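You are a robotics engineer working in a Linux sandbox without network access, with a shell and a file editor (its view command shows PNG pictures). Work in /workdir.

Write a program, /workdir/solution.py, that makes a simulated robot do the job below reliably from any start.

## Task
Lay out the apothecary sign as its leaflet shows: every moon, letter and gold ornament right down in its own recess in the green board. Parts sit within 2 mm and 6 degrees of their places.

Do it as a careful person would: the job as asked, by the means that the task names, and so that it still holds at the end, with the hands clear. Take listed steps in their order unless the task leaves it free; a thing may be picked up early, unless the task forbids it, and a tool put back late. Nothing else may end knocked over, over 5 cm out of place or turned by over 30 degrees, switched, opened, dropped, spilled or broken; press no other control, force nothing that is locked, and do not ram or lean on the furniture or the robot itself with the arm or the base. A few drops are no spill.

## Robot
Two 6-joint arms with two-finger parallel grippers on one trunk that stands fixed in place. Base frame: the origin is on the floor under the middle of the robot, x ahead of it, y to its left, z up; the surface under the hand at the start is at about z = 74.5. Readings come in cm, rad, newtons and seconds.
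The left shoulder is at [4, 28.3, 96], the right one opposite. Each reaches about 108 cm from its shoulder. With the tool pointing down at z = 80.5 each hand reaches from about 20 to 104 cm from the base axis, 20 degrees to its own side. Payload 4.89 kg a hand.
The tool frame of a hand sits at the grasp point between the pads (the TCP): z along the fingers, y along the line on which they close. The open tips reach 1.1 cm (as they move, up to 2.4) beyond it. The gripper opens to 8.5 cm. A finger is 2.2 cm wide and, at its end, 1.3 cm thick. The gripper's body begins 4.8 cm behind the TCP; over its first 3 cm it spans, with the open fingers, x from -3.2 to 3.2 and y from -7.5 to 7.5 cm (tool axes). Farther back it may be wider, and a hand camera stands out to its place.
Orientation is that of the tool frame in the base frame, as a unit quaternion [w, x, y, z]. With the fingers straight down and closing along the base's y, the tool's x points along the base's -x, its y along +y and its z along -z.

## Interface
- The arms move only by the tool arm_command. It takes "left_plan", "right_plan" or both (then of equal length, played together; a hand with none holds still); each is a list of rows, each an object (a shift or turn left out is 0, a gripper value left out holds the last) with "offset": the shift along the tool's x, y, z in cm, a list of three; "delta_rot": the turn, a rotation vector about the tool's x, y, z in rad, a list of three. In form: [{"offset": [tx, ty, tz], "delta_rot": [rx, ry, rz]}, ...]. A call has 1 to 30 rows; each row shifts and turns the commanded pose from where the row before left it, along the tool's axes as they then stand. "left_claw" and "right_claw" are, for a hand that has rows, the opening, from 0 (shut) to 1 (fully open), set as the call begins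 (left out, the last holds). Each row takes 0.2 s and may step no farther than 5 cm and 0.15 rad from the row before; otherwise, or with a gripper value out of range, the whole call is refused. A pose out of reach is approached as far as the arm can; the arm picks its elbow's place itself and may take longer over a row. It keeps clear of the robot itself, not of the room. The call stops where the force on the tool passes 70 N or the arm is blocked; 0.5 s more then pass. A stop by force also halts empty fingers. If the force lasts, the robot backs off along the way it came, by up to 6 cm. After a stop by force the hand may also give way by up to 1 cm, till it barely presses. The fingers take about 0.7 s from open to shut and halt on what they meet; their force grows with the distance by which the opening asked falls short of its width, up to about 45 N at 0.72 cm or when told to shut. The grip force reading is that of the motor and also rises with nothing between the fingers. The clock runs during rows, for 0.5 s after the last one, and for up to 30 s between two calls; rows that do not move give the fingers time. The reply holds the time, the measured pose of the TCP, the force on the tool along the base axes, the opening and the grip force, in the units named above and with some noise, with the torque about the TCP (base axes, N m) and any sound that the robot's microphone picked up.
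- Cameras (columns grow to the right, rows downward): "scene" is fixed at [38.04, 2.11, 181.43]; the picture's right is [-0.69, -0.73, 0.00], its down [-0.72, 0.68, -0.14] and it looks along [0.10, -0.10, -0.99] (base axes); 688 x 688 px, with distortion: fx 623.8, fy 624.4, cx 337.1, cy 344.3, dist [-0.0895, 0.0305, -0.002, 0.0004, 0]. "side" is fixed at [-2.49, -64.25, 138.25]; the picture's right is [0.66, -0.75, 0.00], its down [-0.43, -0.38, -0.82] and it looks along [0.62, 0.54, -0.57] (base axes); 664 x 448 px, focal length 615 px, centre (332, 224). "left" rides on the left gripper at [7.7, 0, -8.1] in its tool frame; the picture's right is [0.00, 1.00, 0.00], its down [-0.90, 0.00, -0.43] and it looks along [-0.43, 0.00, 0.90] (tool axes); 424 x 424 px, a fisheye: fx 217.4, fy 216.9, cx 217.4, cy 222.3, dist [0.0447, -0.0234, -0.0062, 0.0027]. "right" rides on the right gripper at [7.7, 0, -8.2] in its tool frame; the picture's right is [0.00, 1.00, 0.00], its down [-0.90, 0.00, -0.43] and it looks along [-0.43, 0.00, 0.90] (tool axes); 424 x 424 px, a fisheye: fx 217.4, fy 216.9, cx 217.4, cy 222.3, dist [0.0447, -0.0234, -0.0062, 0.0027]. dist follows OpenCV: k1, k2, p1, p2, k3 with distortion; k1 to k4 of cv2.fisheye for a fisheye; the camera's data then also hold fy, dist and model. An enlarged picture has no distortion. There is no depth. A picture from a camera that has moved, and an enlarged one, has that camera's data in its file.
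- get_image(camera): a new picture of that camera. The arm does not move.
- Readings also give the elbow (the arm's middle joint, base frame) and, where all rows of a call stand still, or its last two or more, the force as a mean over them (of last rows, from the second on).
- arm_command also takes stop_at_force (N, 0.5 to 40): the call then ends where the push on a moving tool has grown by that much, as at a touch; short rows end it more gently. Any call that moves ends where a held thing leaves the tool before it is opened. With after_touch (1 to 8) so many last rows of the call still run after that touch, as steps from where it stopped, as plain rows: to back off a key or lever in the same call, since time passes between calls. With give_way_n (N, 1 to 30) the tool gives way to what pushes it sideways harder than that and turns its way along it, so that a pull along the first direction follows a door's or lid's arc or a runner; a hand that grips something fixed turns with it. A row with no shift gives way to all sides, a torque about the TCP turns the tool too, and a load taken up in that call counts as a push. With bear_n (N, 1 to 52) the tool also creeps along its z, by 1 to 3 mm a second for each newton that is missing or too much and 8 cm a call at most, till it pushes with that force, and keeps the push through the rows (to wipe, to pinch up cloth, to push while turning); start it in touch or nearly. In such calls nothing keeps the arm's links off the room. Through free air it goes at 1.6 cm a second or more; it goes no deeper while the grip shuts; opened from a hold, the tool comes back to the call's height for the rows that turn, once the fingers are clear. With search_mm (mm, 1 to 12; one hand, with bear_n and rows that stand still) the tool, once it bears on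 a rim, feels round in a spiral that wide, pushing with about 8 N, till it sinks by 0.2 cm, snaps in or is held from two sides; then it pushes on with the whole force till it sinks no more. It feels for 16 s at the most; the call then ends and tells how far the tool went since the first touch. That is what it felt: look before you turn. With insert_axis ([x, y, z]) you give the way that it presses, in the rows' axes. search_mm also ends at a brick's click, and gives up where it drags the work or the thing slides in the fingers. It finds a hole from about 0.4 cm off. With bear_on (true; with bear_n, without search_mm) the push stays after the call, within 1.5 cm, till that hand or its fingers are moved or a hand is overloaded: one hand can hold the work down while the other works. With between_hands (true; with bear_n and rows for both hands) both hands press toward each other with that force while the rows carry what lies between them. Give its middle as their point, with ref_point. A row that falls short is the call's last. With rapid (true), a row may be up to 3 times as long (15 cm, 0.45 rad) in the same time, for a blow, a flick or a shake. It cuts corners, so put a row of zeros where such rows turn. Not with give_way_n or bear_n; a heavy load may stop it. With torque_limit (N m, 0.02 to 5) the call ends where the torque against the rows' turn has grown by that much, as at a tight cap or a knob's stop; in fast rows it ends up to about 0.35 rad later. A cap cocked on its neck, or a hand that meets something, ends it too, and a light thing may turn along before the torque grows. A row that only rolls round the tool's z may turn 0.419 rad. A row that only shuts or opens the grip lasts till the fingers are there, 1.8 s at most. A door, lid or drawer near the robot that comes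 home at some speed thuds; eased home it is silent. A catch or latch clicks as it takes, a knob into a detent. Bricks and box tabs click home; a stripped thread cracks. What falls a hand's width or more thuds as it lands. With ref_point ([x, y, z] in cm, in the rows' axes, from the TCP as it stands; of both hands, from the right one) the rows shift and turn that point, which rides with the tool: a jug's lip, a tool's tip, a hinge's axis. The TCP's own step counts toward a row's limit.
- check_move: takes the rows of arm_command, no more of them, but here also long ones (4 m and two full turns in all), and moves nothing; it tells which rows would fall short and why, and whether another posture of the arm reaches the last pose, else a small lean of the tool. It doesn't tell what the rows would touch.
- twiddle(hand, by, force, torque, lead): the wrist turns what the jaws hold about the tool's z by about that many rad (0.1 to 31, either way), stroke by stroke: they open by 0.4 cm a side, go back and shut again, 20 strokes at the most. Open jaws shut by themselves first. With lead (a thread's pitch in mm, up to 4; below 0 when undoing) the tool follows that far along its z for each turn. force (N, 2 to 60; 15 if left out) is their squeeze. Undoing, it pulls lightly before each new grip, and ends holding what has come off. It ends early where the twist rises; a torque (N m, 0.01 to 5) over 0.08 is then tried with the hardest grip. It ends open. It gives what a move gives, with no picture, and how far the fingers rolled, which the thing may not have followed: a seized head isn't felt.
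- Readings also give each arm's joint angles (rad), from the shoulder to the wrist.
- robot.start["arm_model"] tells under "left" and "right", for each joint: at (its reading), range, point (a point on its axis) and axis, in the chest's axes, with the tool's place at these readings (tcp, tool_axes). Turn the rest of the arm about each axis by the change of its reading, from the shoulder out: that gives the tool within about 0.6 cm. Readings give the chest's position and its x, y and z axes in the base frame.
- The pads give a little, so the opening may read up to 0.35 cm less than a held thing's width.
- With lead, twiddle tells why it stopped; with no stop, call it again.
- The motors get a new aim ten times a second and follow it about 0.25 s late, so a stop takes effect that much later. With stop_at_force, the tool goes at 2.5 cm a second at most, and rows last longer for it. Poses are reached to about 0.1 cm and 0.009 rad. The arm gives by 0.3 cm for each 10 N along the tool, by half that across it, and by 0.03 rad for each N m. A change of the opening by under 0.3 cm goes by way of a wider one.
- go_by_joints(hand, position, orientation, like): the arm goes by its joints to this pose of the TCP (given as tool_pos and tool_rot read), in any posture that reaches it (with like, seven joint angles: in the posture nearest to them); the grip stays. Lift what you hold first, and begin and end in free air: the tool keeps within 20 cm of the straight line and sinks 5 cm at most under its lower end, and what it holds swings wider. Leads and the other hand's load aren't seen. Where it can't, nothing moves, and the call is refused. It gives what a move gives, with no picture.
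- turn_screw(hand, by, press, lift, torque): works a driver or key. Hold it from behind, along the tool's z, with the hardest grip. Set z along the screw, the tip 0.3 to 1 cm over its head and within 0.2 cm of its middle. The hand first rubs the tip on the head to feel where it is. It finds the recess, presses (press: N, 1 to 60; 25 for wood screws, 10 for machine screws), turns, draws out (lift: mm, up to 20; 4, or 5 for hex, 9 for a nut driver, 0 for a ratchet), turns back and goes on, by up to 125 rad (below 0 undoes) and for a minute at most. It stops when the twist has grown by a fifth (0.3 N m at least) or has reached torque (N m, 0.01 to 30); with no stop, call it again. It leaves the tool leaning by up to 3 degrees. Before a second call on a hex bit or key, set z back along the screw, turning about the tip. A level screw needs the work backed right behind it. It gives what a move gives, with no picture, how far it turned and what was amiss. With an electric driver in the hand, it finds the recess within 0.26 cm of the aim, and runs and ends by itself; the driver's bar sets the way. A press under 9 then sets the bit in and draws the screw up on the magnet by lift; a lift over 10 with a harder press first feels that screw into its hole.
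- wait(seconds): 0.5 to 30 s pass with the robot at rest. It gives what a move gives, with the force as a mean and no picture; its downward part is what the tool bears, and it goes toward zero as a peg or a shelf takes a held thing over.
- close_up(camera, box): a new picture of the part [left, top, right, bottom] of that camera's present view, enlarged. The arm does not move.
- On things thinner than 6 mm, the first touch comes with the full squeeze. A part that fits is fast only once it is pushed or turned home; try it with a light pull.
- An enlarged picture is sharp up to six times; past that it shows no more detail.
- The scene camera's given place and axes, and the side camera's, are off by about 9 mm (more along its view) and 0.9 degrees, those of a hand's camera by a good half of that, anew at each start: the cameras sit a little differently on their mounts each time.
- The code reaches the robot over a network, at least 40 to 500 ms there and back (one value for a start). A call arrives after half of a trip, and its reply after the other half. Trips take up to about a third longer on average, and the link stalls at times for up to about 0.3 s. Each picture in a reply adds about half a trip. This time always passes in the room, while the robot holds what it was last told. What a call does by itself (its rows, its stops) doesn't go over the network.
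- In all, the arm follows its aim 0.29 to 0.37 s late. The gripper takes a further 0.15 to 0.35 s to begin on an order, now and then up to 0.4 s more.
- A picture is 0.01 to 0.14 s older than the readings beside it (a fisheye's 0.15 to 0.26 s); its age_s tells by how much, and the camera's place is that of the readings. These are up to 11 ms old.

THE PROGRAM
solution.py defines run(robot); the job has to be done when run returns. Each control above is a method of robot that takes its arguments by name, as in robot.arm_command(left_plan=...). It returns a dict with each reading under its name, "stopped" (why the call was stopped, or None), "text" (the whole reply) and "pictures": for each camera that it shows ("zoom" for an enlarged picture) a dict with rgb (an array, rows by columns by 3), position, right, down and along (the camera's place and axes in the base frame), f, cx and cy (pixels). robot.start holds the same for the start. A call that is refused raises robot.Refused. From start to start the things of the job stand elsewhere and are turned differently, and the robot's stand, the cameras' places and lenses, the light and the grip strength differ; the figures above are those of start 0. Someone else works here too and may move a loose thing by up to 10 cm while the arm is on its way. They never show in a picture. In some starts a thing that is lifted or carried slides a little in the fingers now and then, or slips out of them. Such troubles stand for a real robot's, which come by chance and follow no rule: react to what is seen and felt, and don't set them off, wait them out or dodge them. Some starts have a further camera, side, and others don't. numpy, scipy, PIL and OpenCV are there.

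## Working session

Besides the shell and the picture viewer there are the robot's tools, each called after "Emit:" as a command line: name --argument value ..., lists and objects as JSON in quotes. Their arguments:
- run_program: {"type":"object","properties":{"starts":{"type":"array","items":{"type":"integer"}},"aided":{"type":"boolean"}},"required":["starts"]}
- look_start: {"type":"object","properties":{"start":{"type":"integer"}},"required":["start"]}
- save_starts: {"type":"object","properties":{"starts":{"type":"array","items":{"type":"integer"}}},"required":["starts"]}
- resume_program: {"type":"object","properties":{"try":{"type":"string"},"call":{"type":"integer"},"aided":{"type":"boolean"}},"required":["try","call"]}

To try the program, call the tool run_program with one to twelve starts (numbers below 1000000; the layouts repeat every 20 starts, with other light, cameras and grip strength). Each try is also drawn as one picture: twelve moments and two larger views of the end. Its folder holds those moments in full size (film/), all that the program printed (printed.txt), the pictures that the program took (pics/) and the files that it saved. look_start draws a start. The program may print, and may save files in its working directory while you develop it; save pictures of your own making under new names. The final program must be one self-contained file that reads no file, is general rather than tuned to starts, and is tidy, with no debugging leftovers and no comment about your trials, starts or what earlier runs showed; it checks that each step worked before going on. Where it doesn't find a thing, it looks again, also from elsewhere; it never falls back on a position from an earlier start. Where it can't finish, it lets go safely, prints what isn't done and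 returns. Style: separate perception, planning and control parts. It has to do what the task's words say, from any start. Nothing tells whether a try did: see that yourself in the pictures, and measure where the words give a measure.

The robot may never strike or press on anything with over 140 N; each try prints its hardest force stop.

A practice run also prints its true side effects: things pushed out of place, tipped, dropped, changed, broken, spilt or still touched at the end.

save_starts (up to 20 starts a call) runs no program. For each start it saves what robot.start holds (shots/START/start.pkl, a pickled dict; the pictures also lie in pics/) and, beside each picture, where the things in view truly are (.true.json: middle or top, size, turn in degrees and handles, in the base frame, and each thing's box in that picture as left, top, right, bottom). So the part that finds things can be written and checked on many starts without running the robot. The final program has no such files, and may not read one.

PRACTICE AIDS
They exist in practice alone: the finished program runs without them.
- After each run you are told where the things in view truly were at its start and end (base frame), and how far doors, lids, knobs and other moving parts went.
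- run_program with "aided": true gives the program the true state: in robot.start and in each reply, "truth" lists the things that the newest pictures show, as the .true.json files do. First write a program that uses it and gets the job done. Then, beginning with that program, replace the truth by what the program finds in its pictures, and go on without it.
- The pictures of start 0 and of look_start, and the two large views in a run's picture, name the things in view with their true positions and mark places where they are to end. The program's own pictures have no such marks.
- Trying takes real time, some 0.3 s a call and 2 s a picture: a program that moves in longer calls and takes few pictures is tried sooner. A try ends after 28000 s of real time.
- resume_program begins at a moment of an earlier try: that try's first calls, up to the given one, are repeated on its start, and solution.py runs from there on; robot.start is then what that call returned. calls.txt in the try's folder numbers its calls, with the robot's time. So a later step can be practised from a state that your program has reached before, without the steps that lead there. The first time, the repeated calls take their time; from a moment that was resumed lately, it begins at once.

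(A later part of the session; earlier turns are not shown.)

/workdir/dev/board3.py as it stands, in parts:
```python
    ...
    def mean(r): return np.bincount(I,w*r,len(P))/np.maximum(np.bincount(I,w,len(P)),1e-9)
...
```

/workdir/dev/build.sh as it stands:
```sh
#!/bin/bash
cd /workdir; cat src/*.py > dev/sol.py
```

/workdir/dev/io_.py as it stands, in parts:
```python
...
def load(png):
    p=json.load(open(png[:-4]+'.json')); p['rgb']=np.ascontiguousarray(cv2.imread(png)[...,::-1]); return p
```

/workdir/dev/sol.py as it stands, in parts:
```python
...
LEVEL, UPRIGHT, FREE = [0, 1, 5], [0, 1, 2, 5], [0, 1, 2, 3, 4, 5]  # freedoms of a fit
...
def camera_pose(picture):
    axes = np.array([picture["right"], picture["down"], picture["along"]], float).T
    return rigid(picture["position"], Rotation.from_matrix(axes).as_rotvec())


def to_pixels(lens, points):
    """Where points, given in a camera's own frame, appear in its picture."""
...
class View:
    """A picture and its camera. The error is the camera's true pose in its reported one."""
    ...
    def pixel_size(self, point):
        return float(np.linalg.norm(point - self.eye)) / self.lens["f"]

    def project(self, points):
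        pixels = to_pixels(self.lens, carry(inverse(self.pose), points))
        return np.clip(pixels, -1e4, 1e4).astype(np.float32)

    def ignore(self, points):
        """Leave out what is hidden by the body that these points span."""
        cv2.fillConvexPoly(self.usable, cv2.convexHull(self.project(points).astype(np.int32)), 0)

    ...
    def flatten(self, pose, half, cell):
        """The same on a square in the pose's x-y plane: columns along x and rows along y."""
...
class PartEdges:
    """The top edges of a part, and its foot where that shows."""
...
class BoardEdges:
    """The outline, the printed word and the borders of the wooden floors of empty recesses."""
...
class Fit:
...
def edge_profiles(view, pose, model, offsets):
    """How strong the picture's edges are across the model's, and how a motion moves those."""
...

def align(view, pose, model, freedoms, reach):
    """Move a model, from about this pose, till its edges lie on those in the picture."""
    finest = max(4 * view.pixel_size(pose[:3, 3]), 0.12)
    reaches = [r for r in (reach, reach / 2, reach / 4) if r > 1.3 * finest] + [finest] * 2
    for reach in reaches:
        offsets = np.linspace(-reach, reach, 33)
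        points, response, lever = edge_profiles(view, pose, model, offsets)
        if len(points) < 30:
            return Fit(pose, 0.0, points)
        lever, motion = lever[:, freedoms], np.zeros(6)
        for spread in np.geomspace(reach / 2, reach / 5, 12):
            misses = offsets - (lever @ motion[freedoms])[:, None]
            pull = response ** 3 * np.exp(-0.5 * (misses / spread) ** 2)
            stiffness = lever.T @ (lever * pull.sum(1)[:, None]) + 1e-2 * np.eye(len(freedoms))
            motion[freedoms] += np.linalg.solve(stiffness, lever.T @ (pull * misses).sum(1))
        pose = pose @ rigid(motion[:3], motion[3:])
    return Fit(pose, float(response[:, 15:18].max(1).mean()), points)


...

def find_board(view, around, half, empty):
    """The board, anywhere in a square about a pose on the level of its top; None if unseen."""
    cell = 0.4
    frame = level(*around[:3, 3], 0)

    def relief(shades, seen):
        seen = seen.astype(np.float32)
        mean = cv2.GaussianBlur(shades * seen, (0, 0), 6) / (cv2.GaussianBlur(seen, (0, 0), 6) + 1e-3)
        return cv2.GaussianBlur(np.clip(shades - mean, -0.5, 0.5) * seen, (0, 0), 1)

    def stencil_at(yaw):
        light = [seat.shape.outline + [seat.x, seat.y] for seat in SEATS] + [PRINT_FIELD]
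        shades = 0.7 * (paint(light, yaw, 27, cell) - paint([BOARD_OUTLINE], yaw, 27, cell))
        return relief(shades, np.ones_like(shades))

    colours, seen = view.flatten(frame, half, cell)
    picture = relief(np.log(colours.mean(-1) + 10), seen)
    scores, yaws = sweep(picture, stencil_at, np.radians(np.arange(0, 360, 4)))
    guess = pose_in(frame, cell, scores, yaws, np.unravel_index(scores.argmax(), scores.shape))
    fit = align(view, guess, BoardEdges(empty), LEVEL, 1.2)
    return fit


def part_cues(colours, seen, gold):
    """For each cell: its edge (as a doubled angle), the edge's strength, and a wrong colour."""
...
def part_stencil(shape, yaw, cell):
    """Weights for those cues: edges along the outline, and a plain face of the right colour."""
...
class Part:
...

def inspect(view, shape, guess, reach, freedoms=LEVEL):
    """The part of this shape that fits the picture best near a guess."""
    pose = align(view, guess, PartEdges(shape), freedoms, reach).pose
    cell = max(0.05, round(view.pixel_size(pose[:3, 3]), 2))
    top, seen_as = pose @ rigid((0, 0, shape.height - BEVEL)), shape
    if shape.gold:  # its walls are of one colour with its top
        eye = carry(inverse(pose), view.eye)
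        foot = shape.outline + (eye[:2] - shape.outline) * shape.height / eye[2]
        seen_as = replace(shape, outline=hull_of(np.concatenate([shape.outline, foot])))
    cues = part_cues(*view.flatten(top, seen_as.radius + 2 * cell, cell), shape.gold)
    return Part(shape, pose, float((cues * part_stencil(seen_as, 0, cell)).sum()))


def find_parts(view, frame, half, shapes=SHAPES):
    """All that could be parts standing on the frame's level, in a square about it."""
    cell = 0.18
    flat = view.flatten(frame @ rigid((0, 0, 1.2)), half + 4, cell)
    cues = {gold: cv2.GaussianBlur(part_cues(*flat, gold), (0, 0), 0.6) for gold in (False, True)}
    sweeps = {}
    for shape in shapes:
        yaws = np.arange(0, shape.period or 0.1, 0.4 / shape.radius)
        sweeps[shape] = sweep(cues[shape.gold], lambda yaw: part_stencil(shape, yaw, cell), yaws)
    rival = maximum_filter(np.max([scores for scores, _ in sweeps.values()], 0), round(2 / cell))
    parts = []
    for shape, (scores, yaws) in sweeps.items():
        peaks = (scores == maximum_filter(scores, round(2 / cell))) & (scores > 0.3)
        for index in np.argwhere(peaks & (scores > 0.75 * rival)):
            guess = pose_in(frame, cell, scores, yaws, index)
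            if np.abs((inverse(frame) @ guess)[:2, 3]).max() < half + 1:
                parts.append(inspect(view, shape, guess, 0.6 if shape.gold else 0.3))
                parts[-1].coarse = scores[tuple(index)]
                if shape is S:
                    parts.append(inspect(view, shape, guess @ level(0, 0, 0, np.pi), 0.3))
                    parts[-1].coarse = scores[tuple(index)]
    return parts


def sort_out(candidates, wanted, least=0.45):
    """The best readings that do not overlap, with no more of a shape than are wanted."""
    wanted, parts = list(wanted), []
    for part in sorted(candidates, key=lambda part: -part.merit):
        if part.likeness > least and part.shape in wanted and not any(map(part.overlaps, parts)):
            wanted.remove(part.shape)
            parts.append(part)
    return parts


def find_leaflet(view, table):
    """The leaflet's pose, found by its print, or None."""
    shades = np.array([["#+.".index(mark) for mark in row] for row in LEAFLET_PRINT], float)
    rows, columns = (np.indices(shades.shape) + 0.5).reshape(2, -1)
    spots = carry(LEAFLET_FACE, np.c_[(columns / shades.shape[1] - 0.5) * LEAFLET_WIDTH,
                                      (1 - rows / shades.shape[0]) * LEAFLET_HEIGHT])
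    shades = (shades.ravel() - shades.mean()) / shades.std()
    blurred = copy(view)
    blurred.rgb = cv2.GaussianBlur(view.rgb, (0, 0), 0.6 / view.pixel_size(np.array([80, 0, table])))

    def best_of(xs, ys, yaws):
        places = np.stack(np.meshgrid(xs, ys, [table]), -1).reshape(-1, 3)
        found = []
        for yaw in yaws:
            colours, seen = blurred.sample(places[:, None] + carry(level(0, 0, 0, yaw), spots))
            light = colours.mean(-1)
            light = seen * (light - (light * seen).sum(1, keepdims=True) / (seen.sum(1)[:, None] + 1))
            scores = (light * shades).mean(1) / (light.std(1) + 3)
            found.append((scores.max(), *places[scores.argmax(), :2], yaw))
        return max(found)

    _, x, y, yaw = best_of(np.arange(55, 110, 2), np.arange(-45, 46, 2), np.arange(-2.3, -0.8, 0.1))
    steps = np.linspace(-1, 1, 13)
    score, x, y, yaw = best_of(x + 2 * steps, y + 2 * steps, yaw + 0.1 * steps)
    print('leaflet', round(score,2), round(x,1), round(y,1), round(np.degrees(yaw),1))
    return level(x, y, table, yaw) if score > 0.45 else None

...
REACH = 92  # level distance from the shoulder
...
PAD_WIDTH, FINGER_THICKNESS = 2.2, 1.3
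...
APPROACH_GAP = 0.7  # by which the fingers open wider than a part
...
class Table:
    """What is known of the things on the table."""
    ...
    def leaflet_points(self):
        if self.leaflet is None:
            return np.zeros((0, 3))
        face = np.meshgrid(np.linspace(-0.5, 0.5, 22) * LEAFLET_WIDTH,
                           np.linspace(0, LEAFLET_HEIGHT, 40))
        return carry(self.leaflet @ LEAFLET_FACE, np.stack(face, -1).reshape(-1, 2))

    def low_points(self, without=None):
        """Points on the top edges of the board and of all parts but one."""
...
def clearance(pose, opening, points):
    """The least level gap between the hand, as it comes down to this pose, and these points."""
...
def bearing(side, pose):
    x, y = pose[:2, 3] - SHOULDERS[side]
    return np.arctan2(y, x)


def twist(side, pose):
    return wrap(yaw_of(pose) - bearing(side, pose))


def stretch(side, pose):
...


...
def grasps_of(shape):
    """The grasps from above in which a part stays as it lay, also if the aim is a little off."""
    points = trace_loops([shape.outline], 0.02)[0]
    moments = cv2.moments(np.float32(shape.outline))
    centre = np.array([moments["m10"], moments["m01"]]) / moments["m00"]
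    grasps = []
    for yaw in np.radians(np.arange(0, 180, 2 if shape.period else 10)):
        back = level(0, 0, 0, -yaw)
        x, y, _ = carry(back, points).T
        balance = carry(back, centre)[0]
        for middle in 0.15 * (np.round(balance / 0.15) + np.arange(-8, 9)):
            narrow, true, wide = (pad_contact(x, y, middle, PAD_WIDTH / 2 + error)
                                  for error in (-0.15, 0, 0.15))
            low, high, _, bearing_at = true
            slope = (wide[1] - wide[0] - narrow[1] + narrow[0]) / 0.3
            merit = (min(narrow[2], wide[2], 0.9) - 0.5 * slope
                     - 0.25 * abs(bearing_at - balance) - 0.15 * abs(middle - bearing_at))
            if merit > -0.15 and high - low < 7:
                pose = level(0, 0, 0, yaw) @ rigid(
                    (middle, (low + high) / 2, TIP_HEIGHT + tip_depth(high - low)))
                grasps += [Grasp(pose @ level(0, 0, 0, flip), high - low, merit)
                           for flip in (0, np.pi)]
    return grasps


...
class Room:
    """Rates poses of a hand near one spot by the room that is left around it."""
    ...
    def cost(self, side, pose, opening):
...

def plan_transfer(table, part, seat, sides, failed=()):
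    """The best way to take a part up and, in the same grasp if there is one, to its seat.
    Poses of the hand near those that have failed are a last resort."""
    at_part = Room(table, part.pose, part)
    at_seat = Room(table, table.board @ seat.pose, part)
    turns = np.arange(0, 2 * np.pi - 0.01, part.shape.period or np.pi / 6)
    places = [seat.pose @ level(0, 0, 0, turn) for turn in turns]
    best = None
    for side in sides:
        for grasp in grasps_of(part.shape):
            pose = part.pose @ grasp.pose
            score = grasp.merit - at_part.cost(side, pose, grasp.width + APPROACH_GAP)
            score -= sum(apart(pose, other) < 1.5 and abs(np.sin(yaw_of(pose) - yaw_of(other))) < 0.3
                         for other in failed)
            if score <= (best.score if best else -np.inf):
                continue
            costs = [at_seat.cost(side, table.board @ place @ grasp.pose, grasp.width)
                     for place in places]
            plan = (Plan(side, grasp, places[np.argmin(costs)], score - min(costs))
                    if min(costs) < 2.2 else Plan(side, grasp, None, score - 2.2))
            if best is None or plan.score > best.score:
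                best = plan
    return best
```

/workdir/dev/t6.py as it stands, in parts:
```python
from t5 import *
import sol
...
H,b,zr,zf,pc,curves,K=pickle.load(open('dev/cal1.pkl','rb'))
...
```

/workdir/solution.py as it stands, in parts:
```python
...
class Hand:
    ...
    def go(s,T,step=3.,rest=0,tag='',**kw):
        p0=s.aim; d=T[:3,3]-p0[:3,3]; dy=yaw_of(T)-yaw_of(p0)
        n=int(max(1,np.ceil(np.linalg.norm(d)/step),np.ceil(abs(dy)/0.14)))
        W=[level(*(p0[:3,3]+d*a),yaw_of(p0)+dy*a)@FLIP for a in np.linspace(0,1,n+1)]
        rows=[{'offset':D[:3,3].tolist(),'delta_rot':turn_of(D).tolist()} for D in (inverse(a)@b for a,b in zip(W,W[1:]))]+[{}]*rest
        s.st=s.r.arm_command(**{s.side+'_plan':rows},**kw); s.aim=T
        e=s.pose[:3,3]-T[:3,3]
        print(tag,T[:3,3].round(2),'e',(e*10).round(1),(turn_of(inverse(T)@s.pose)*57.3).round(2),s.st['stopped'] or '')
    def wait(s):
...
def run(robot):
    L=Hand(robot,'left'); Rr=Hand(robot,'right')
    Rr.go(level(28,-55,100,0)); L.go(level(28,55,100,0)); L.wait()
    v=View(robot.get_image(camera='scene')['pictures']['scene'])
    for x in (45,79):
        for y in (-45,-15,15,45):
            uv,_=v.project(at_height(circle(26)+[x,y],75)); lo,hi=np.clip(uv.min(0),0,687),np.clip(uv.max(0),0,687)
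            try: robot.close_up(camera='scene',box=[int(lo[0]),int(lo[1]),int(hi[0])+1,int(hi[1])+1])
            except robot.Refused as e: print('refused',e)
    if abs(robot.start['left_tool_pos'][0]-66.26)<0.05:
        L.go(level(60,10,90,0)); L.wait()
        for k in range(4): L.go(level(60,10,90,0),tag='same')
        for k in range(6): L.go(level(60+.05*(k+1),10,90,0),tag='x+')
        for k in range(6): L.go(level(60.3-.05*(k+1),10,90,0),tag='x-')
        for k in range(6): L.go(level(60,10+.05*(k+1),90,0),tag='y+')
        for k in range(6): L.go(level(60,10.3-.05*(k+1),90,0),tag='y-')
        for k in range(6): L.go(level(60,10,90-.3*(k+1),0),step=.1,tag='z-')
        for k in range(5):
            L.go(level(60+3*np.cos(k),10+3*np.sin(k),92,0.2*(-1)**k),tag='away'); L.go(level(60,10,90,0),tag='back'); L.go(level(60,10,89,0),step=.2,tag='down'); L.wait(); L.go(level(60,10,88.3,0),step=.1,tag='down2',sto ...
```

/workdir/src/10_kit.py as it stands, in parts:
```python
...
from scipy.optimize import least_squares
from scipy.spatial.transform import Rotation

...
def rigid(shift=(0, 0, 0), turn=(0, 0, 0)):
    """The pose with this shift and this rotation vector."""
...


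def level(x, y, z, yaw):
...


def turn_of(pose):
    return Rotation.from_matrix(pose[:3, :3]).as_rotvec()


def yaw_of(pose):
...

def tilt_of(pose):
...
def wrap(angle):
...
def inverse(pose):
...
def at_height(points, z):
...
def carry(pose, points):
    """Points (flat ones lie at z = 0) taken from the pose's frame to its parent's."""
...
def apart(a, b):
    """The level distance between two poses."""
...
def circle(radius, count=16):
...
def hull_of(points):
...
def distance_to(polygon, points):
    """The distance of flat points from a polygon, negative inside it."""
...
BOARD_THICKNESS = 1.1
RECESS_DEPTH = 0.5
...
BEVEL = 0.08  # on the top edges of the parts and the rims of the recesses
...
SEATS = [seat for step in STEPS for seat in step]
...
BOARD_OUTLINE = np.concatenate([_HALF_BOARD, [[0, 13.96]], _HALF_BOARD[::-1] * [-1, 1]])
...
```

```bash
cd /workdir && python3 - <<'E'
p='/workdir/src/20_see.py'
s=open(p).read()
s=s[:s.index('def align(')]+'''def align(views, pose, model, freedoms, reach):
    """Move a model, from about this pose, till its edges lie on those in the pictures."""
    finest = max(4 * views[0].pixel_size(pose[:3, 3]), 0.12)
    for reach in [r for r in (reach, reach / 2, reach / 4) if r > 1.3 * finest] + [finest] * 2:
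        offsets = np.linspace(-reach, reach, 33)
        profiles = [edge_profiles(view, pose, model, offsets) for view in views]
        points, response, lever = (np.concatenate(column) for column in zip(*profiles))
        if len(points) < 30:
            return Fit(pose, 0.0, points)
        lever, motion = lever[:, freedoms], np.zeros(6)
        for spread in np.geomspace(reach / 2, reach / 5, 12):
            misses = offsets - (lever @ motion[freedoms])[:, None]
            pull = response ** 3 * np.exp(-0.5 * (misses / spread) ** 2)
            stiffness = lever.T @ (lever * pull.sum(1)[:, None]) + 1e-2 * np.eye(len(freedoms))
            motion[freedoms] += np.linalg.solve(stiffness, lever.T @ (pull * misses).sum(1))
        pose = pose @ rigid(motion[:3], motion[3:])
    return Fit(pose, float(response[:, 15:18].max(1).mean()), points)


def calibrate(views, board, empty):
    """A hand camera's mounting error and the board's pose, from views of the board at several
    turns and tilts of the hand; also by how much the worst view disagrees with them."""
    model = BoardEdges(empty)
    values = np.r_[np.zeros(6), board[:3, 3], yaw_of(board)]

    def misses(values, view, points, pixels):
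        camera = view.reported @ rigid(values[:3], values[3:6])
        expected = to_pixels(view.lens, carry(inverse(camera) @ level(*values[6:]), points))
        return (expected - pixels).ravel() * view.pixel_size(board[:3, 3])

    for reach in (1.0, 0.6, 0.3):
        sightings = []
        for view in views:
            view.pose = view.reported @ rigid(values[:3], values[3:6])
            fit = align([view], level(*values[6:]), model, FREE, reach)
            if fit.quality > 0.45:
                sightings.append((view, fit.points[::5], view.project(carry(fit.pose, fit.points[::5]))))
        if len(sightings) < 4:
            return np.eye(4), board, np.inf
        values = least_squares(lambda v: np.concatenate([misses(v, *s) for s in sightings]),
                               values, loss="soft_l1", f_scale=0.03, x_scale="jac").x
    worst = max(np.sqrt(np.mean(misses(values, *s) ** 2)) for s in sightings)
    return rigid(values[:3], values[3:6]), level(*values[6:]), worst if len(sightings) == len(views) else np.inf
'''
open(p,'w').write(s)
p='/workdir/src/30_find.py'
s=open(p).read()
s=s.replace('''    fit = align(view, guess, BoardEdges(empty), LEVEL, 1.2)
    return fit
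''','''    fit = align([view], guess, BoardEdges(empty), LEVEL, 1.2)
    return fit.pose if fit.quality > 0.42 else None
''')
i=s.index("def inspect("); j=s.index("def find_parts(")
s=s[:i]+'''def likeness(view, shape, pose):
    cell = max(0.05, view.pixel_size(pose[:3, 3]))
    top = pose @ rigid((0, 0, shape.height - BEVEL))
    if shape.gold:  # its walls are of one colour with its top
        eye = carry(inverse(pose), view.eye)
        foot = shape.outline + (eye[:2] - shape.outline) * shape.height / max(eye[2], 5)
        shape = replace(shape, outline=hull_of(np.concatenate([shape.outline, foot])))
    cues = part_cues(*view.flatten(top, shape.radius + 2 * cell, cell), shape.gold)
    return float((cues * part_stencil(shape, 0, cell)).sum())


def inspect(views, shape, guess, reach, freedoms=LEVEL):
    """The part of this shape that fits the pictures best near a guess."""
    pose = align(views, guess, PartEdges(shape), freedoms, reach).pose
    return Part(shape, pose, float(np.mean([likeness(view, shape, pose) for view in views])))


'''+s[j:]
i=s.index("                parts.append(inspect(view, shape, guess, 0.6"); j=s.index("def sort_out(")
s=s[:i]+'''                for flip in (0, np.pi) if shape is S else (0,):  # an S is nearly symmetric
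                    parts.append(inspect([view], shape, guess @ level(0, 0, 0, flip),
                                         0.6 if shape.gold else 0.3))
    return parts


'''+s[j:]
s=s.replace("least=0.45","least=0.6")
s=s.replace("    print('leaflet', round(score,2), round(x,1), round(y,1), round(np.degrees(yaw),1))\n","")
open(p,'w').write(s)
p='/workdir/src/10_kit.py'
s=open(p).read()
s=s.replace('''def turn_of(pose):''','''def raised(pose, by):
    return rigid((0, 0, by)) @ pose


def levelled(pose, z=None):
    """The pose without its tilt, and at another height if one is given."""
    return level(*pose[:2, 3], pose[2, 3] if z is None else z, yaw_of(pose))


def turn_of(pose):''')
open(p,'w').write(s)
p='/workdir/src/40_plan.py'
s=open(p).read()
s=s.replace("for error in (-0.15, 0, 0.15))","for error in (-0.2, 0, 0.2))").replace("narrow[0]) / 0.3","narrow[0]) / 0.4")
s+='''

def free_spot(table, part, side, grasp, near):
    """A pose on the open table at which to set a held part down, turned as far toward its
    seat as the hand allows."""
    low = table.low_points(part)
    taken = cKDTree(np.concatenate([low, table.leaflet_points() - [7, 0, 0]])[:, :2])
    (x0, y0), (x1, y1) = table.extent.min(0), table.extent.max(0)
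    spots = np.stack(np.meshgrid(np.arange(x0, x1), np.arange(y0, y1)), -1).reshape(-1, 2)
    spots = spots[(distance_to(table.extent, spots) < -1)
                  & (distance_to(BOARD_OUTLINE, carry(inverse(table.board), spots)[:, :2]) > 0)]
    room = np.minimum(taken.query(spots)[0] - part.shape.radius, 2.5)
    order = np.argsort(0.02 * np.linalg.norm(spots - near[:2, 3], axis=1) - room)
    for spot in spots[order[:200]]:
        there = Room(table, level(*spot, 0, 0), part)
        for turn in (0, 0.5, -0.5, 1, -1, 1.5, -1.5, 2, -2):
            pose = level(*spot, table.height, yaw_of(table.board) + turn)
            if there.cost(side, pose @ grasp.pose, grasp.width + APPROACH_GAP) < 1.2:
                return pose
    return None


def between(side, start, goal, pace):
    """Poses in even steps to the goal, turning the way that keeps the twist within limits."""
    shift = goal[:3, 3] - start[:3, 3]
    turn = twist(side, goal) - twist(side, start) + wrap(bearing(side, goal) - bearing(side, start))
    tilt0, tilt1 = (turn_of(inverse(levelled(pose)) @ pose) for pose in (start, goal))
    angle = abs(turn) + np.linalg.norm(tilt1 - tilt0)
    count = int(np.ceil(max(np.linalg.norm(shift) / pace, angle / 0.14, 1)))
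    return [level(*(start[:3, 3] + share * shift), yaw_of(start) + share * turn)
            @ rigid(turn=tilt0 + share * (tilt1 - tilt0))
            for share in np.arange(1, count + 1) / count]


def route(table, side, start, goal, opening):
    """Stops on the way to a goal: straight there, or by a detour in front of the leaflet."""
    if table.leaflet is None:
        return [goal]
    points, ways = table.leaflet_points(), []
    for back in (0, 4, 8, 14, 22):
        shift = rigid(-back * table.leaflet[:3, 1])
        stops = [shift @ start, shift @ goal, goal] if back else [goal]
        gaps = np.array([clearance(pose, opening, points) for a, b in zip([start] + stops, stops)
                         for pose in between(side, a, b, 2)])
        ways.append((np.sum(np.maximum(3 - gaps, 0) ** 3) + 0.1 * back, stops))
        if gaps.min() > 3:
            break
    return min(ways, key=lambda way: way[0])[1]
'''
open(p,'w').write(s)
p='/workdir/src/10_kit.py'
s=open(p).read()
s=s.replace("from scipy.spatial.transform","from scipy.spatial import cKDTree\nfrom scipy.spatial.transform")
open(p,'w').write(s)
E
cat > src/50_control.py <<'E'

# ======================================================================================
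# Control
# ======================================================================================

FLIP = rigid(turn=(0, np.pi, 0))  # from a hand's frame to its tool frame, and back
FULL_OPENING = 8.5
ROWS_PER_CALL = 30


class Camera:
    def __init__(self, robot, name):
        self.robot, self.name = robot, name
        self.lens = robot.start["pictures"][name]
        self.error = np.eye(4)

    def whole(self):
        return View(self.robot.get_image(camera=self.name)["pictures"][self.name], self.error)

    def close_up(self, spot, radius, reported=None):
        """An enlarged view of a level disc, or None if the camera does not see it."""
        pose = (camera_pose(self.lens) if reported is None else reported) @ self.error
        pixels = to_pixels(self.lens, carry(inverse(pose), spot + at_height(circle(radius), 0)))
        size = np.array(self.lens["rgb"].shape[1::-1])
        low, high = np.clip(pixels.min(0), 0, size), np.clip(pixels.max(0) + 1, 0, size)
        if (high - low).min() < 20:
            return None
        reply = self.robot.close_up(camera=self.name, box=[int(edge) for edge in (*low, *high)])
        return View(reply["pictures"]["zoom"], self.error)


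class Hand:
    """One arm. Rows are relative to the commanded pose, which is followed here as the aim."""

    def __init__(self, robot, side):
        self.robot, self.side, self.reply = robot, side, robot.start
        self.camera = Camera(robot, side)
        self.mount = inverse(self.pose) @ camera_pose(self.camera.lens)
        self.aim = self.pose

    def reading(self, name):
        return self.reply[f"{self.side}_{name}"]

    @property
    def pose(self):
        w, x, y, z = self.reading("tool_rot")
        return rigid(self.reading("tool_pos"), Rotation.from_quat([x, y, z, w]).as_rotvec()) @ FLIP

    @property
    def opening(self):
        return float(self.reading("gripper_width"))

    def pose_in(self, view):
        """The pose as a picture's data give it, which is finer than the readings."""
        return view.reported @ inverse(self.mount)

    def look(self, spot, radius):
        return self.camera.close_up(np.asarray(spot), radius, self.pose @ self.mount)

    def look_past(self, spot, radius, held=np.zeros((0, 3))):
        """A view without what the gripper, and points of a held part in its frame, hide."""
        view = self.look(spot, radius)
        if view is not None:
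            wide = self.opening / 2 + FINGER_THICKNESS + 0.3
            corners = [(x, y * side, z) for side in (1, -1)
                       for x, y, z in ((-1.4, wide, -2.7), (-2.2, wide + 3, 1), (-3.5, 7.5, 4.8),
                                       (3.5, 7.5, 4.8), (1.4, wide, -2.7))]
            view.ignore(carry(self.pose_in(view), np.concatenate([corners, held])))
        return view

    def command(self, rows, opening=None, **options):
        if opening is not None:
            options[f"{self.side}_claw"] = float(np.clip(opening / FULL_OPENING, 0, 1))
        self.reply = self.robot.arm_command(**{f"{self.side}_plan": rows}, **options)
        return not self.reply["stopped"]

    def follow(self, poses, opening=None, **options):
        steps = [inverse(a @ FLIP) @ b @ FLIP for a, b in zip([self.aim] + poses, poses)]
        rows = [{"offset": step[:3, 3].tolist(), "delta_rot": turn_of(step).tolist()}
                for step in steps]
        return all(self.command(rows[first:first + ROWS_PER_CALL], opening, **options)
                   for first in range(0, len(rows), ROWS_PER_CALL))

    def rest(self):
        self.reply = self.robot.wait(seconds=0.6)

    def move(self, *stops, pace=4.0, opening=None):
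        """Go through free air, coming to rest at each stop. True if the hand got there."""
        poses = []
        for start, stop in zip((self.aim,) + stops, stops):
            poses += between(self.side, start, stop, pace) + [stop] * 2
        if not self.follow(poses, opening):
            self.rest()
        miss = inverse(stops[-1]) @ self.pose
        if np.linalg.norm(miss[:3, 3]) > 0.5 or np.linalg.norm(turn_of(miss)) > 0.03:
            self.aim = self.pose
            return False
        self.aim = stops[-1] @ rigid(0.3 * miss[:3, 3], 0.3 * turn_of(miss))
        return True

    def lower(self, z, force, pace):
        """Go straight down to a height, or till something resists. Gives the height reached."""
        goal = raised(self.aim, z - self.aim[2, 3])
        if not self.follow(between(self.side, self.aim, goal, pace) + [goal] * 2,
                           stop_at_force=force):
            self.rest()
            goal[2, 3] = self.pose[2, 3]
        self.aim = goal
        return self.pose[2, 3]

    def rise(self, z):
        """Go straight up, if the hand is below this height."""
        return self.aim[2, 3] > z - 0.2 or self.move(raised(self.aim, z - self.aim[2, 3]), pace=1.5)

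    def grip(self, opening):
        self.command([{}] * 6, opening)
E
cat > src/60_job.py <<'E'

# ======================================================================================
# The job
# ======================================================================================

TABLE_GUESS = 74.5
PARKING = {"left": level(28, 55, 100, 0), "right": level(28, -55, 100, 0)}
LOOK_HEIGHT = 11.0  # of the grasp point over the table, to look and to travel empty
CARRY_HEIGHT = 2.9  # of a carried part's underside over the table
SQUEEZE = 0.6  # by which the opening asked falls short of a part's width
RELEASE_GAP = 0.32
# Turn, pitch, roll and height of the hand for the views that calibrate its camera.
CALIBRATION_VIEWS = [(0, 0, 0, 15), (1.2, 0, 0, 7), (0.5, 0.35, 0, 10), (0, -0.4, 0, 12),
                     (-0.5, 0, 0.3, 11), (-1.2, 0, 0, 7)]


class Stuck(Exception):
    """The job cannot go on."""


@dataclass
class Hold:
    """A part between the fingers."""
    hand: Hand
    part: Part
    grasp: Grasp
    pose: np.ndarray  # of the part in the hand's frame

    @property
    def kept(self):
        return self.hand.opening > max(self.grasp.width - SQUEEZE, 0) + 0.2

    @property
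    def carry_height(self):
        return CARRY_HEIGHT - self.pose[2, 3]

    def body(self):
        outline = hull_of(self.part.shape.outline[:, None] .reshape(-1, 2) * 1.1)
        return carry(self.pose, np.concatenate([at_height(outline, z) for z in (0, 1.5)]))


class Job:
    def __init__(self, robot):
        self.robot = robot
        self.scene = Camera(robot, "scene")
        self.hands = {side: Hand(robot, side) for side in PARKING}
        self.table = None
        self.hold = None

    # ---- Getting about -----------------------------------------------------------------

    def travel(self, hand, goal, opening=None, pace=4.0):
        """Go to a pose with the other hand out of the way, rising before anything else."""
        for other in self.hands.values():
            if other is not hand:
                self.park(other)
        return self.go(hand, goal, opening, pace)

    def go(self, hand, goal, opening=None, pace=4.0):
        if self.table is None:
            return hand.move(goal, pace=pace, opening=opening)
        hand.rise(min(goal[2, 3], self.table.height + 8))
        stops = route(self.table, hand.side, hand.aim, goal, max(hand.opening, opening or 0))
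        return hand.move(*stops, pace=pace, opening=opening)

    def park(self, hand):
        if apart(hand.aim, PARKING[hand.side]) > 2:
            self.go(hand, PARKING[hand.side])

    def park_both(self):
        for hand in self.hands.values():
            self.park(hand)

    def nearer_hand(self, pose):
        return self.hands[min(self.hands, key=lambda side: stretch(side, pose))]

    def vantage(self, hand, spot, height):
        """A pose from which to look down on a spot, drawn back from the leaflet if need be."""
        yaw, points = bearing(hand.side, spot), self.table.leaflet_points()
        pose = level(*spot[:2, 3], self.table.height + height, yaw)
        while clearance(pose, FULL_OPENING, points) < 2 or stretch(hand.side, pose) > REACH - 5:
            pose = rigid((-1, 0, 0)) @ pose
        return pose

    # ---- Finding the board and the parts -----------------------------------------------

    def sight_board(self):
        """The board's rough pose, from the scene camera or else from a hand's."""
        self.park_both()
        empty = self.table.empty if self.table else SEATS
        middle = level(60, 0, self.table.board[2, 3] if self.table else TABLE_GUESS + BOARD_THICKNESS, 0)
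        board = find_board(self.scene.whole(), middle, 45, empty)
        for hand in self.hands.values():
            if board is None:
                self.travel(hand, level(48, 0, 112, 0))
                board = find_board(hand.look_past(middle[:3, 3], 40), middle, 45, empty)
        if board is None:
            raise Stuck("the board is not to be seen")
        return board

    def calibrate_hand(self, hand):
        for _ in range(3):
            board, views = self.table.board, []
            for turn, pitch, roll, height in CALIBRATION_VIEWS:
                pose = level(*board[:2, 3], board[2, 3] + height, bearing(hand.side, board) + turn)
                self.travel(hand, pose @ rigid(turn=(roll, pitch, 0)), opening=1)
                views.append(hand.look_past(board[:3, 3], height / 2 + 9))
            seen = find_board(views[0], board, 28, self.table.empty)
            if seen is not None:
                error, board, worst = calibrate(views, seen, self.table.empty)
                if worst < 0.06:
                    hand.camera.error, self.table.board = error, board
                    return
            self.table.board = self.sight_board()
        raise Stuck(f"the {hand.side} hand's camera cannot be calibrated")

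    def board_from_above(self):
        """A close view of the board by the scene camera, which is calibrated on it."""
        self.park_both()
        view = self.scene.close_up(self.table.board[:3, 3], 22)
        seen = None if view is None else find_board(view, self.table.board, 24, self.table.empty)
        if seen is None:
            return None
        seen = align([view], seen, BoardEdges(self.table.empty), FREE, 0.4).pose
        if apart(seen, self.table.board) < 4:
            view.pose = self.table.board @ inverse(seen) @ view.pose
            self.scene.error = inverse(view.reported) @ view.pose
        return view

    def on_board(self, part):
        points = carry(inverse(self.table.board), part.outline())[:, :2]
        return distance_to(BOARD_OUTLINE, points).min() < -0.3

    def survey(self):
        """Find the leaflet and the loose parts with the scene camera."""
        table = self.table
        self.board_from_above()
        leaflet = find_leaflet(self.scene.whole(), table.height)
        table.leaflet = table.leaflet if leaflet is None else leaflet
        candidates = []
        for x in (45, 79):
            for y in (-45, -15, 15, 45):
                view = self.scene.close_up(np.array([x, y, table.height + 1]), 26)
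                if view is not None:
                    candidates += find_parts(view, level(x, y, table.height, 0), 17)
        table.loose = sort_out([part for part in candidates if not self.on_board(part)],
                               [seat.shape for seat in table.empty])
        known = [part.outline() for part in table.loose] + [carry(table.board, BOARD_OUTLINE)]
        known += [] if table.extent is None else [at_height(table.extent, 0)]
        table.extent = hull_of(np.concatenate(known)[:, :2])

    def note(self, found):
        """Take sightings of parts on the table into what is known; gives the known parts."""
        table, noted = self.table, []
        wanted = [seat.shape for seat in table.empty]
        for seen in sort_out([part for part in found if not self.on_board(part)], wanted):
            twins = [part for part in table.loose if part.shape is seen.shape and part not in noted]
            known = min(twins, key=lambda part: apart(part.pose, seen.pose), default=None)
            if known is None or (apart(known.pose, seen.pose) > 2
                                 and [p.shape for p in table.loose].count(seen.shape) < wanted.count(seen.shape)):
                table.loose.append(known := seen)
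            known.pose, known.likeness = seen.pose, seen.likeness
            noted.append(known)
        return noted

    def look_around(self, hand, spot, half):
        view = hand.look(np.r_[spot[:2, 3], self.table.height + 1], half + 3)
        return view, find_parts(view, level(*spot[:2, 3], self.table.height, 0), half)

    def measure_on_board(self, hand, part):
        """The pose, with height and tilt, of a part that lies on the board, from two sides."""
        views = []
        for shift in (4, -4):
            self.travel(hand, self.vantage(hand, part.pose, LOOK_HEIGHT) @ rigid((3, shift, 0)), opening=7)
            views.append(hand.look(part.pose[:3, 3] + [0, 0, 1], part.shape.radius + 2.5))
        readings = []
        for height in (0.7, 1.3, 1.9):
            frame = level(*part.pose[:2, 3], self.table.height + height, 0)
            readings += [inspect(views, part.shape, seen.pose, 0.6, FREE)
                         for seen in find_parts(views[0], frame, 2, [part.shape])]
        return max(readings, key=lambda reading: reading.likeness, default=None)

    def seated_at(self, part, seat):
        miss = inverse(self.table.board @ seat.pose) @ part.pose
        period = part.shape.period
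        turn = abs(wrap(yaw_of(miss) * 2 * np.pi / period)) * period / 2 / np.pi if period else 0
        return part.shape is seat.shape and np.linalg.norm(miss[:3, 3]) < 0.16 and turn < 0.085

    def seek(self, hand, part):
        """Look for a part that is not where it was thought to be, in widening circles."""
        table = self.table
        for height, half in ((LOOK_HEIGHT, 5), (24, 13)):
            self.travel(hand, self.vantage(hand, part.pose, height), opening=FULL_OPENING)
            view, found = self.look_around(hand, part.pose, half)
            if part in self.note(found):
                return True
            frame = level(*part.pose[:2, 3], table.board[2, 3], 0)
            taken = [table.board @ seat.pose for seat in table.filled]
            rough = [seen for seen in find_parts(view, frame, half, [part.shape])
                     if self.on_board(seen) and all(apart(seen.pose, pose) > 0.9 for pose in taken)]
            for seen in sort_out(rough, [part.shape] * 2, least=0.35):
                seen = self.measure_on_board(hand, seen)
                if seen is not None and seen.likeness > 0.55:
                    part.pose, part.likeness = seen.pose, seen.likeness
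                    return True
        table.loose.remove(part)
        return False

    def sweep_table(self, shape):
        """Search the whole table with the hand cameras till a part of this shape is known."""
        for y in (40, 15, -15, -40):
            for x in (45, 72):
                if not any(part.shape is shape for part in self.table.loose):
                    spot = level(x, y, 0, 0)
                    hand = self.nearer_hand(spot)
                    self.travel(hand, self.vantage(hand, spot, 28), opening=FULL_OPENING)
                    self.note(self.look_around(hand, spot, 17)[1])

    def part_for(self, seat):
        """A loose part for this seat: one on the board first, else the one farthest right."""
        for search in (lambda: None, self.survey, lambda: self.sweep_table(seat.shape)):
            search()
            parts = [part for part in self.table.loose if part.shape is seat.shape]
            if parts:
                return min(parts, key=lambda part: (not self.on_board(part), part.pose[1, 3]))
        return None

    # ---- Handling a part ---------------------------------------------------------------

    def see_hold(self, hold, freedoms=LEVEL):
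        """The held part as the hand's camera sees it now, with its pose in the hand's frame."""
        hand, shape = hold.hand, hold.part.shape
        view = hand.look((hand.pose @ hold.pose)[:3, 3] + [0, 0, 0.8], shape.radius + 1)
        seen = inspect([view], shape, hand.pose_in(view) @ hold.pose, 0.4, freedoms)
        seen.pose = inverse(hand.pose_in(view)) @ seen.pose
        return seen

    def pick(self, hand, part, grasp):
        """Close the fingers on a part. True if they hold it."""
        pose = levelled(part.pose) @ grasp.pose
        opening = grasp.width + APPROACH_GAP + 2 * tilt_of(part.pose)
        if not (self.travel(hand, levelled(pose, hand.aim[2, 3]), opening)
                and hand.move(raised(pose, 1.5), pace=2)):
            return False
        if hand.lower(pose[2, 3], force=5, pace=0.25) > pose[2, 3] + 0.2:
            return False
        hand.grip(grasp.width - SQUEEZE)
        hold = Hold(hand, part, grasp, inverse(hand.pose) @ part.pose)
        if not hold.kept or hand.opening > grasp.width + 0.3:
            hand.grip(opening + 0.3)
            return False
        self.hold = hold
        return True

    def carry_to(self, hold, pose):
        """Lift the held part and take it over a pose. False if it is lost on the way."""
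        hand = hold.hand
        goal = levelled(pose @ inverse(hold.pose), self.table.height + hold.carry_height)
        arrived = hand.rise(goal[2, 3]) and hold.kept and self.go(hand, goal, pace=2.5)
        if not arrived:
            hand.grip(hold.grasp.width - SQUEEZE)
        if not hold.kept:
            self.let_go(hold, RELEASE_GAP)
            return False
        return True

    def let_go(self, hold, gap):
        """Open, and leave the part where the hand is."""
        hand = hold.hand
        hand.grip(max(hand.opening, hold.grasp.width) + gap)
        hold.part.pose = levelled(hand.pose @ hold.pose, self.table.height)
        self.hold = None
        hand.rise(self.table.height + 8)

    def set_aside(self, hold):
        """Set the held part down on the open table, to take it afresh from there."""
        hand = hold.hand
        spot = free_spot(self.table, hold.part, hand.side, hold.grasp, hand.pose)
        if spot is None or self.carry_to(hold, spot):
            hand.lower(self.table.height - hold.pose[2, 3] - 0.3, force=3, pace=0.15)
            self.let_go(hold, APPROACH_GAP + 0.3)

    def check_board(self, hold, seat):
        """Measure the board afresh from over a seat. False if it is no longer there."""
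        table, hand = self.table, hold.hand
        view = hand.look_past(carry(hand.pose, [-4, 0, table.board[2, 3] - hand.pose[2, 3]]), 11, hold.body())
        fit = align([view], table.board, BoardEdges(table.empty), LEVEL, 0.5)
        if fit.quality > 0.45:
            table.board = fit.pose
        return fit.quality > 0.45

    def insert(self, hold, seat, place):
        """Take the held part to its recess and down to the floor. True if it got there."""
        table, hand = self.table, hold.hand
        first = self.see_hold(hold)
        hold.pose = first.pose
        if not self.carry_to(hold, table.board @ place):
            return False
        if not self.check_board(hold, seat):
            return False
        nudge = np.zeros(3)
        for _ in range(4):
            seen = self.see_hold(hold)
            slide = inverse(hold.pose) @ seen.pose
            if apart(hold.pose, seen.pose) > 0.1 or seen.likeness < min(first.likeness - 0.2, 0.45):
                return False
            if hold.part.shape.period:
                hold.pose = seen.pose
            else:
                hold.pose[:3, 3] = seen.pose[:3, 3]
            goal = rigid(nudge) @ levelled(table.board @ place @ inverse(hold.pose))
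            hand.move(levelled(goal, hand.aim[2, 3]), raised(goal, RECESS_DEPTH + 0.3), pace=0.6)
            if hand.lower(goal[2, 3] - 0.08, force=9, pace=0.1) < goal[2, 3] + 0.17:
                return hold.kept
            push = np.r_[hand.reading("mean force")[:2], 0]
            nudge += 0.06 * push / max(np.linalg.norm(push), 1)
            hand.rise(goal[2, 3] + RECESS_DEPTH + 0.4)
        return False

    def is_seated(self, hand, seat, place):
        pose = self.table.board @ place
        view = hand.look(pose[:3, 3] + [0, 0, 1], seat.shape.radius + 1.5)
        seen = inspect([view], seat.shape, pose, 0.4)
        tilted = inspect([view], seat.shape, seen.pose, 0.3, FREE)
        return seen.likeness > 0.55 and self.seated_at(seen, seat) and tilt_of(tilted.pose) < 0.08

    # ---- The whole ---------------------------------------------------------------------

    def fill(self, seat):
        """Get a part into this seat, trying afresh after each mishap."""
        table, failed = self.table, []
        for _ in range(10):
            part = self.part_for(seat)
            if part is None:
                return
            plan = plan_transfer(table, part, seat, self.hands, failed)
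            hand = self.hands[plan.side] if plan else self.nearer_hand(part.pose)
            seen = False
            if plan and not self.on_board(part):
                self.travel(hand, levelled(part.pose @ plan.grasp.pose, table.height + LOOK_HEIGHT), opening=FULL_OPENING)
                seen = part in self.note(self.look_around(hand, part.pose, 5)[1])
            if not seen and not self.seek(hand, part):
                continue
            plan = plan_transfer(table, part, seat, [hand.side], failed)
            if plan is None:
                continue
            if not self.pick(hand, part, plan.grasp):
                failed.append(part.pose @ plan.grasp.pose)
                hand.rise(table.height + 8)
                continue
            hold = self.hold
            if plan.place is not None and tilt_of(part.pose) < 0.04 and self.insert(hold, seat, plan.place):
                self.let_go(hold, RELEASE_GAP)
                if self.is_seated(hand, seat, plan.place):
                    table.loose.remove(part)
                    table.filled.append(seat)
                    return
            elif self.hold:
                self.set_aside(hold)

    def do(self):
        self.table = Table(self.sight_board())
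        self.table.leaflet = find_leaflet(self.scene.whole(), self.table.height)
        for hand in self.hands.values():
            self.calibrate_hand(hand)
        self.survey()
        for seat in SEATS:
            self.fill(seat)
        self.board_from_above()


def run(robot):
    job = Job(robot)
    job.do()
    for seat in job.table.empty:
        print(f"Not done: the {seat.shape.name} is not in its recess.")
E
cat > dev/debug.py <<'E'


# ---------------- development logging ----------------
import time as _time, traceback as _tb
np.set_printoptions(suppress=True, precision=2, linewidth=200)
def _p(T): return 'None' if T is None else '(%.2f %.2f %.2f y%.1f t%.1f)'%(*T[:3,3],np.degrees(yaw_of(T)),np.degrees(tilt_of(T)))
_n=[0]
def _log(*a): print('[%d]'%_n[0],*a)
def _wrap(owner,name,after):
    f=owner[name] if isinstance(owner,dict) else getattr(owner,name)
    def g(*a,**k):
        r=f(*a,**k)
        try: after(r,*a,**k)
        except Exception as e: print('logfail',name,repr(e))
        return r
    if isinstance(owner,dict): owner[name]=g
    else: setattr(owner,name,g)
_G=globals()
_wrap(_G,'calibrate',lambda r,*a:_log('calib',r[0][:3,3].round(3),(turn_of(r[0])*57.3).round(2),_p(r[1]),round(r[2],3)))
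_wrap(_G,'find_leaflet',lambda r,*a:_log('leaflet',_p(r)))
_wrap(_G,'find_board',lambda r,*a:_log('find_board',_p(r)))
_wrap(_G,'free_spot',lambda r,*a:_log('  free_spot',_p(r)))
_wrap(_G,'plan_transfer',lambda r,t,p,s,sides,*a:len(sides)==1 and _log('PLAN',p.shape.name,_p(p.pose),'l%.2f'%p.likeness,r and '%s g%s w%.2f m%.2f s%.2f %s'%(r.side,_p(r.grasp.pose),r.grasp.width,r.grasp.merit,r.score,'ASIDE' if r.place is None else '')))
_wrap(Job,'survey',lambda r,j:_log('survey',len(j.table.loose),[(p.shape.name[-6:],round(p.likeness,2)) for p in j.table.loose if p.likeness<0.8]))
_wrap(Job,'see_hold',lambda r,j,h,*a:_log('  hold',_p(r.pose),'l%.2f'%r.likeness,'d',((r.pose[:3,3]-h.pose[:3,3])*10).round(1),'w',h.hand.opening,h.hand.reading('gripper_force')))
_wrap(Job,'pick',lambda r,j,h,*a:r or _log('  PICK FAILED w',h.opening,_p(h.pose)))
_wrap(Job,'carry_to',lambda r,j,h,*a:r or _log('  LOST',_p(h.part.pose)))
_wrap(Job,'seek',lambda r,j,h,p:_log('  SEEK',r,p.shape.name,_p(p.pose),'l%.2f'%p.likeness))
_wrap(Job,'measure_on_board',lambda r,*a:_log('  on board',r and (_p(r.pose),round(r.likeness,2))))
_wrap(Job,'set_aside',lambda r,j,h:_log('  SET ASIDE',_p(h.part.pose)))
_wrap(Job,'insert',lambda r,*a:r or _log('  INSERT FAILED'))
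_wrap(Job,'is_seated',lambda r,j,h,s,p:_log('  seated' if r else '  NOT SEATED',[(((inverse(j.table.board@p)@x.pose)[:3,3]*10).round(1),round(np.degrees(yaw_of(inverse(j.table.board@p)@x.pose)),1),round(np.degrees(tilt_of(x.pose)),1),round(x.likeness,2)) for x in _last[-2:]]))
_last=[]
_wrap(_G,'inspect',lambda r,*a:_last.append(Part(r.shape,r.pose.copy(),r.likeness)))
_fit=[None]
_wrap(_G,'align',lambda r,*a:_fit.__setitem__(0,(r,a[1])))
_wrap(Job,'check_board',lambda r,j,h,s,*a:_log('  board',r,_p(_fit[0][0].pose),'q%.2f n%d'%(_fit[0][0].quality,len(_fit[0][0].points)),'d',((_fit[0][0].pose@s.pose-_fit[0][1]@s.pose)[:2,3]*10).round(1)))
_wrap(Hand,'lower',lambda r,h,z,force,pace:(force>5 or r>z+.15) and _log('  lower',((h.pose-h.aim)[:2,3]*10).round(1),'short %.1f'%((r-z)*10),h.reply.get(h.side+'_mean force')))
_wrap(Hand,'command',lambda r,h,*a,**k:r or 'as much as was asked' in h.reply['stopped'] or _log('  STOP',h.reply['stopped'][:200],'w',h.opening))
_wrap(Hand,'move',lambda r,h,*s,**k:r or _log('  MOVE MISSED',_p(s[-1]),_p(h.pose)))
class _Counted:
    def __init__(s,r): s._r=r
    def __getattr__(s,k):
        v=getattr(s._r,k)
        if k in('arm_command','close_up','get_image','wait','check_move'):
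            def g(**a): _n[0]+=1; return v(**a)
            return g
        return v
_run=run
def run(robot):
    t=_time.process_time()
    try: _run(_Counted(robot))
    except Exception: print(_tb.format_exc())
    print('cpu',round(_time.process_time()-t)); print('\n'.join(['.'*99]*22))
E
cat > dev/mk.sh <<'E'
#!/bin/bash
cd /workdir; dev/build.sh; cat dev/sol.py dev/debug.py > solution.py; python3 -c "import ast;ast.parse(open('solution.py').read())"; python3 -m pyflakes dev/sol.py 2>/dev/null
E
chmod +x dev/mk.sh; dev/mk.sh; python3 -c "import solution"
```

```text
(no output)
```

```bash
cd /workdir && cat > dev/t8.py <<'E'
from t6 import *
np.set_printoptions(suppress=True,precision=3)
for side in ('left','right'):
    W=[v for v in V if not isinstance(v['tag'],tuple) and v['side']==side]; print([v['tag'] for v in W])
    views=[View(v) for v in W[:7]]; t=time.time()
    B=find_board(views[0],level(68,-1,75.6,0),28,SEATS)
    e,B,w=calibrate(views,B,SEATS); print(side,e[:3,3],turn_of(e),H[side],B[:3,3],np.degrees(yaw_of(B)),w,time.time()-t)
v=View(load('runs/005_start5/pics/007_zoom.png')); s=find_board(v,B,24,SEATS); f=align([v],s,BoardEdges(),FREE,0.4); print(f.pose[:3,3],turn_of(inverse(B)@f.pose),f.quality)
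err=inverse(v.reported)@B@inverse(f.pose)@v.pose; print(err[:3,3],turn_of(err))
L=find_leaflet(View(load('runs/005_start5/pics/005_scene.png'),err),74.5); print(L[:3,3],np.degrees(yaw_of(L)))
for n,c in (('006',(62,30)),('008',(60,-33))):
    P=sort_out(find_parts(View(load(f'runs/005_start5/pics/{n}_zoom.png'),err),level(*c,74.5,0),14),[s.shape for s in SEATS]); print([(p.shape.name[-6:],*p.pose[:2,3].round(1).tolist()) for p in P])
E
timeout 300 python3 dev/t8.py
```

```text
['cal', 'cal', 'cal', 'cal', 'cal', 'cal', 'cal', 'cal', 'cal', 'cal', 'cal', 'cal', 'grid', 'grid', 'grid', 'grid', 'grid', 'grid', 'grid', 'grid', 'grid', 'grid', 'grid', 'grid', 'grid', 'grid', 'grid', 'grid', 'grid', 'grid']Traceback (most recent call last):
  File "/workdir/dev/t8.py", line 7, in <module>
    e,B,w=calibrate(views,B,SEATS); print(side,e[:3,3],turn_of(e),H[side],B[:3,3],np.degrees(yaw_of(B)),w,time.time()-t)
          ~~~~~~~~~^^^^^^^^^^^^^^^
  File "/workdir/dev/sol.py", line 460, in calibrate
    values = np.r_[np.zeros(6), board[:3, 3], yaw_of(board)]
                                ~~~~~^^^^^^^
TypeError: 'NoneType' object is not subscriptable
```

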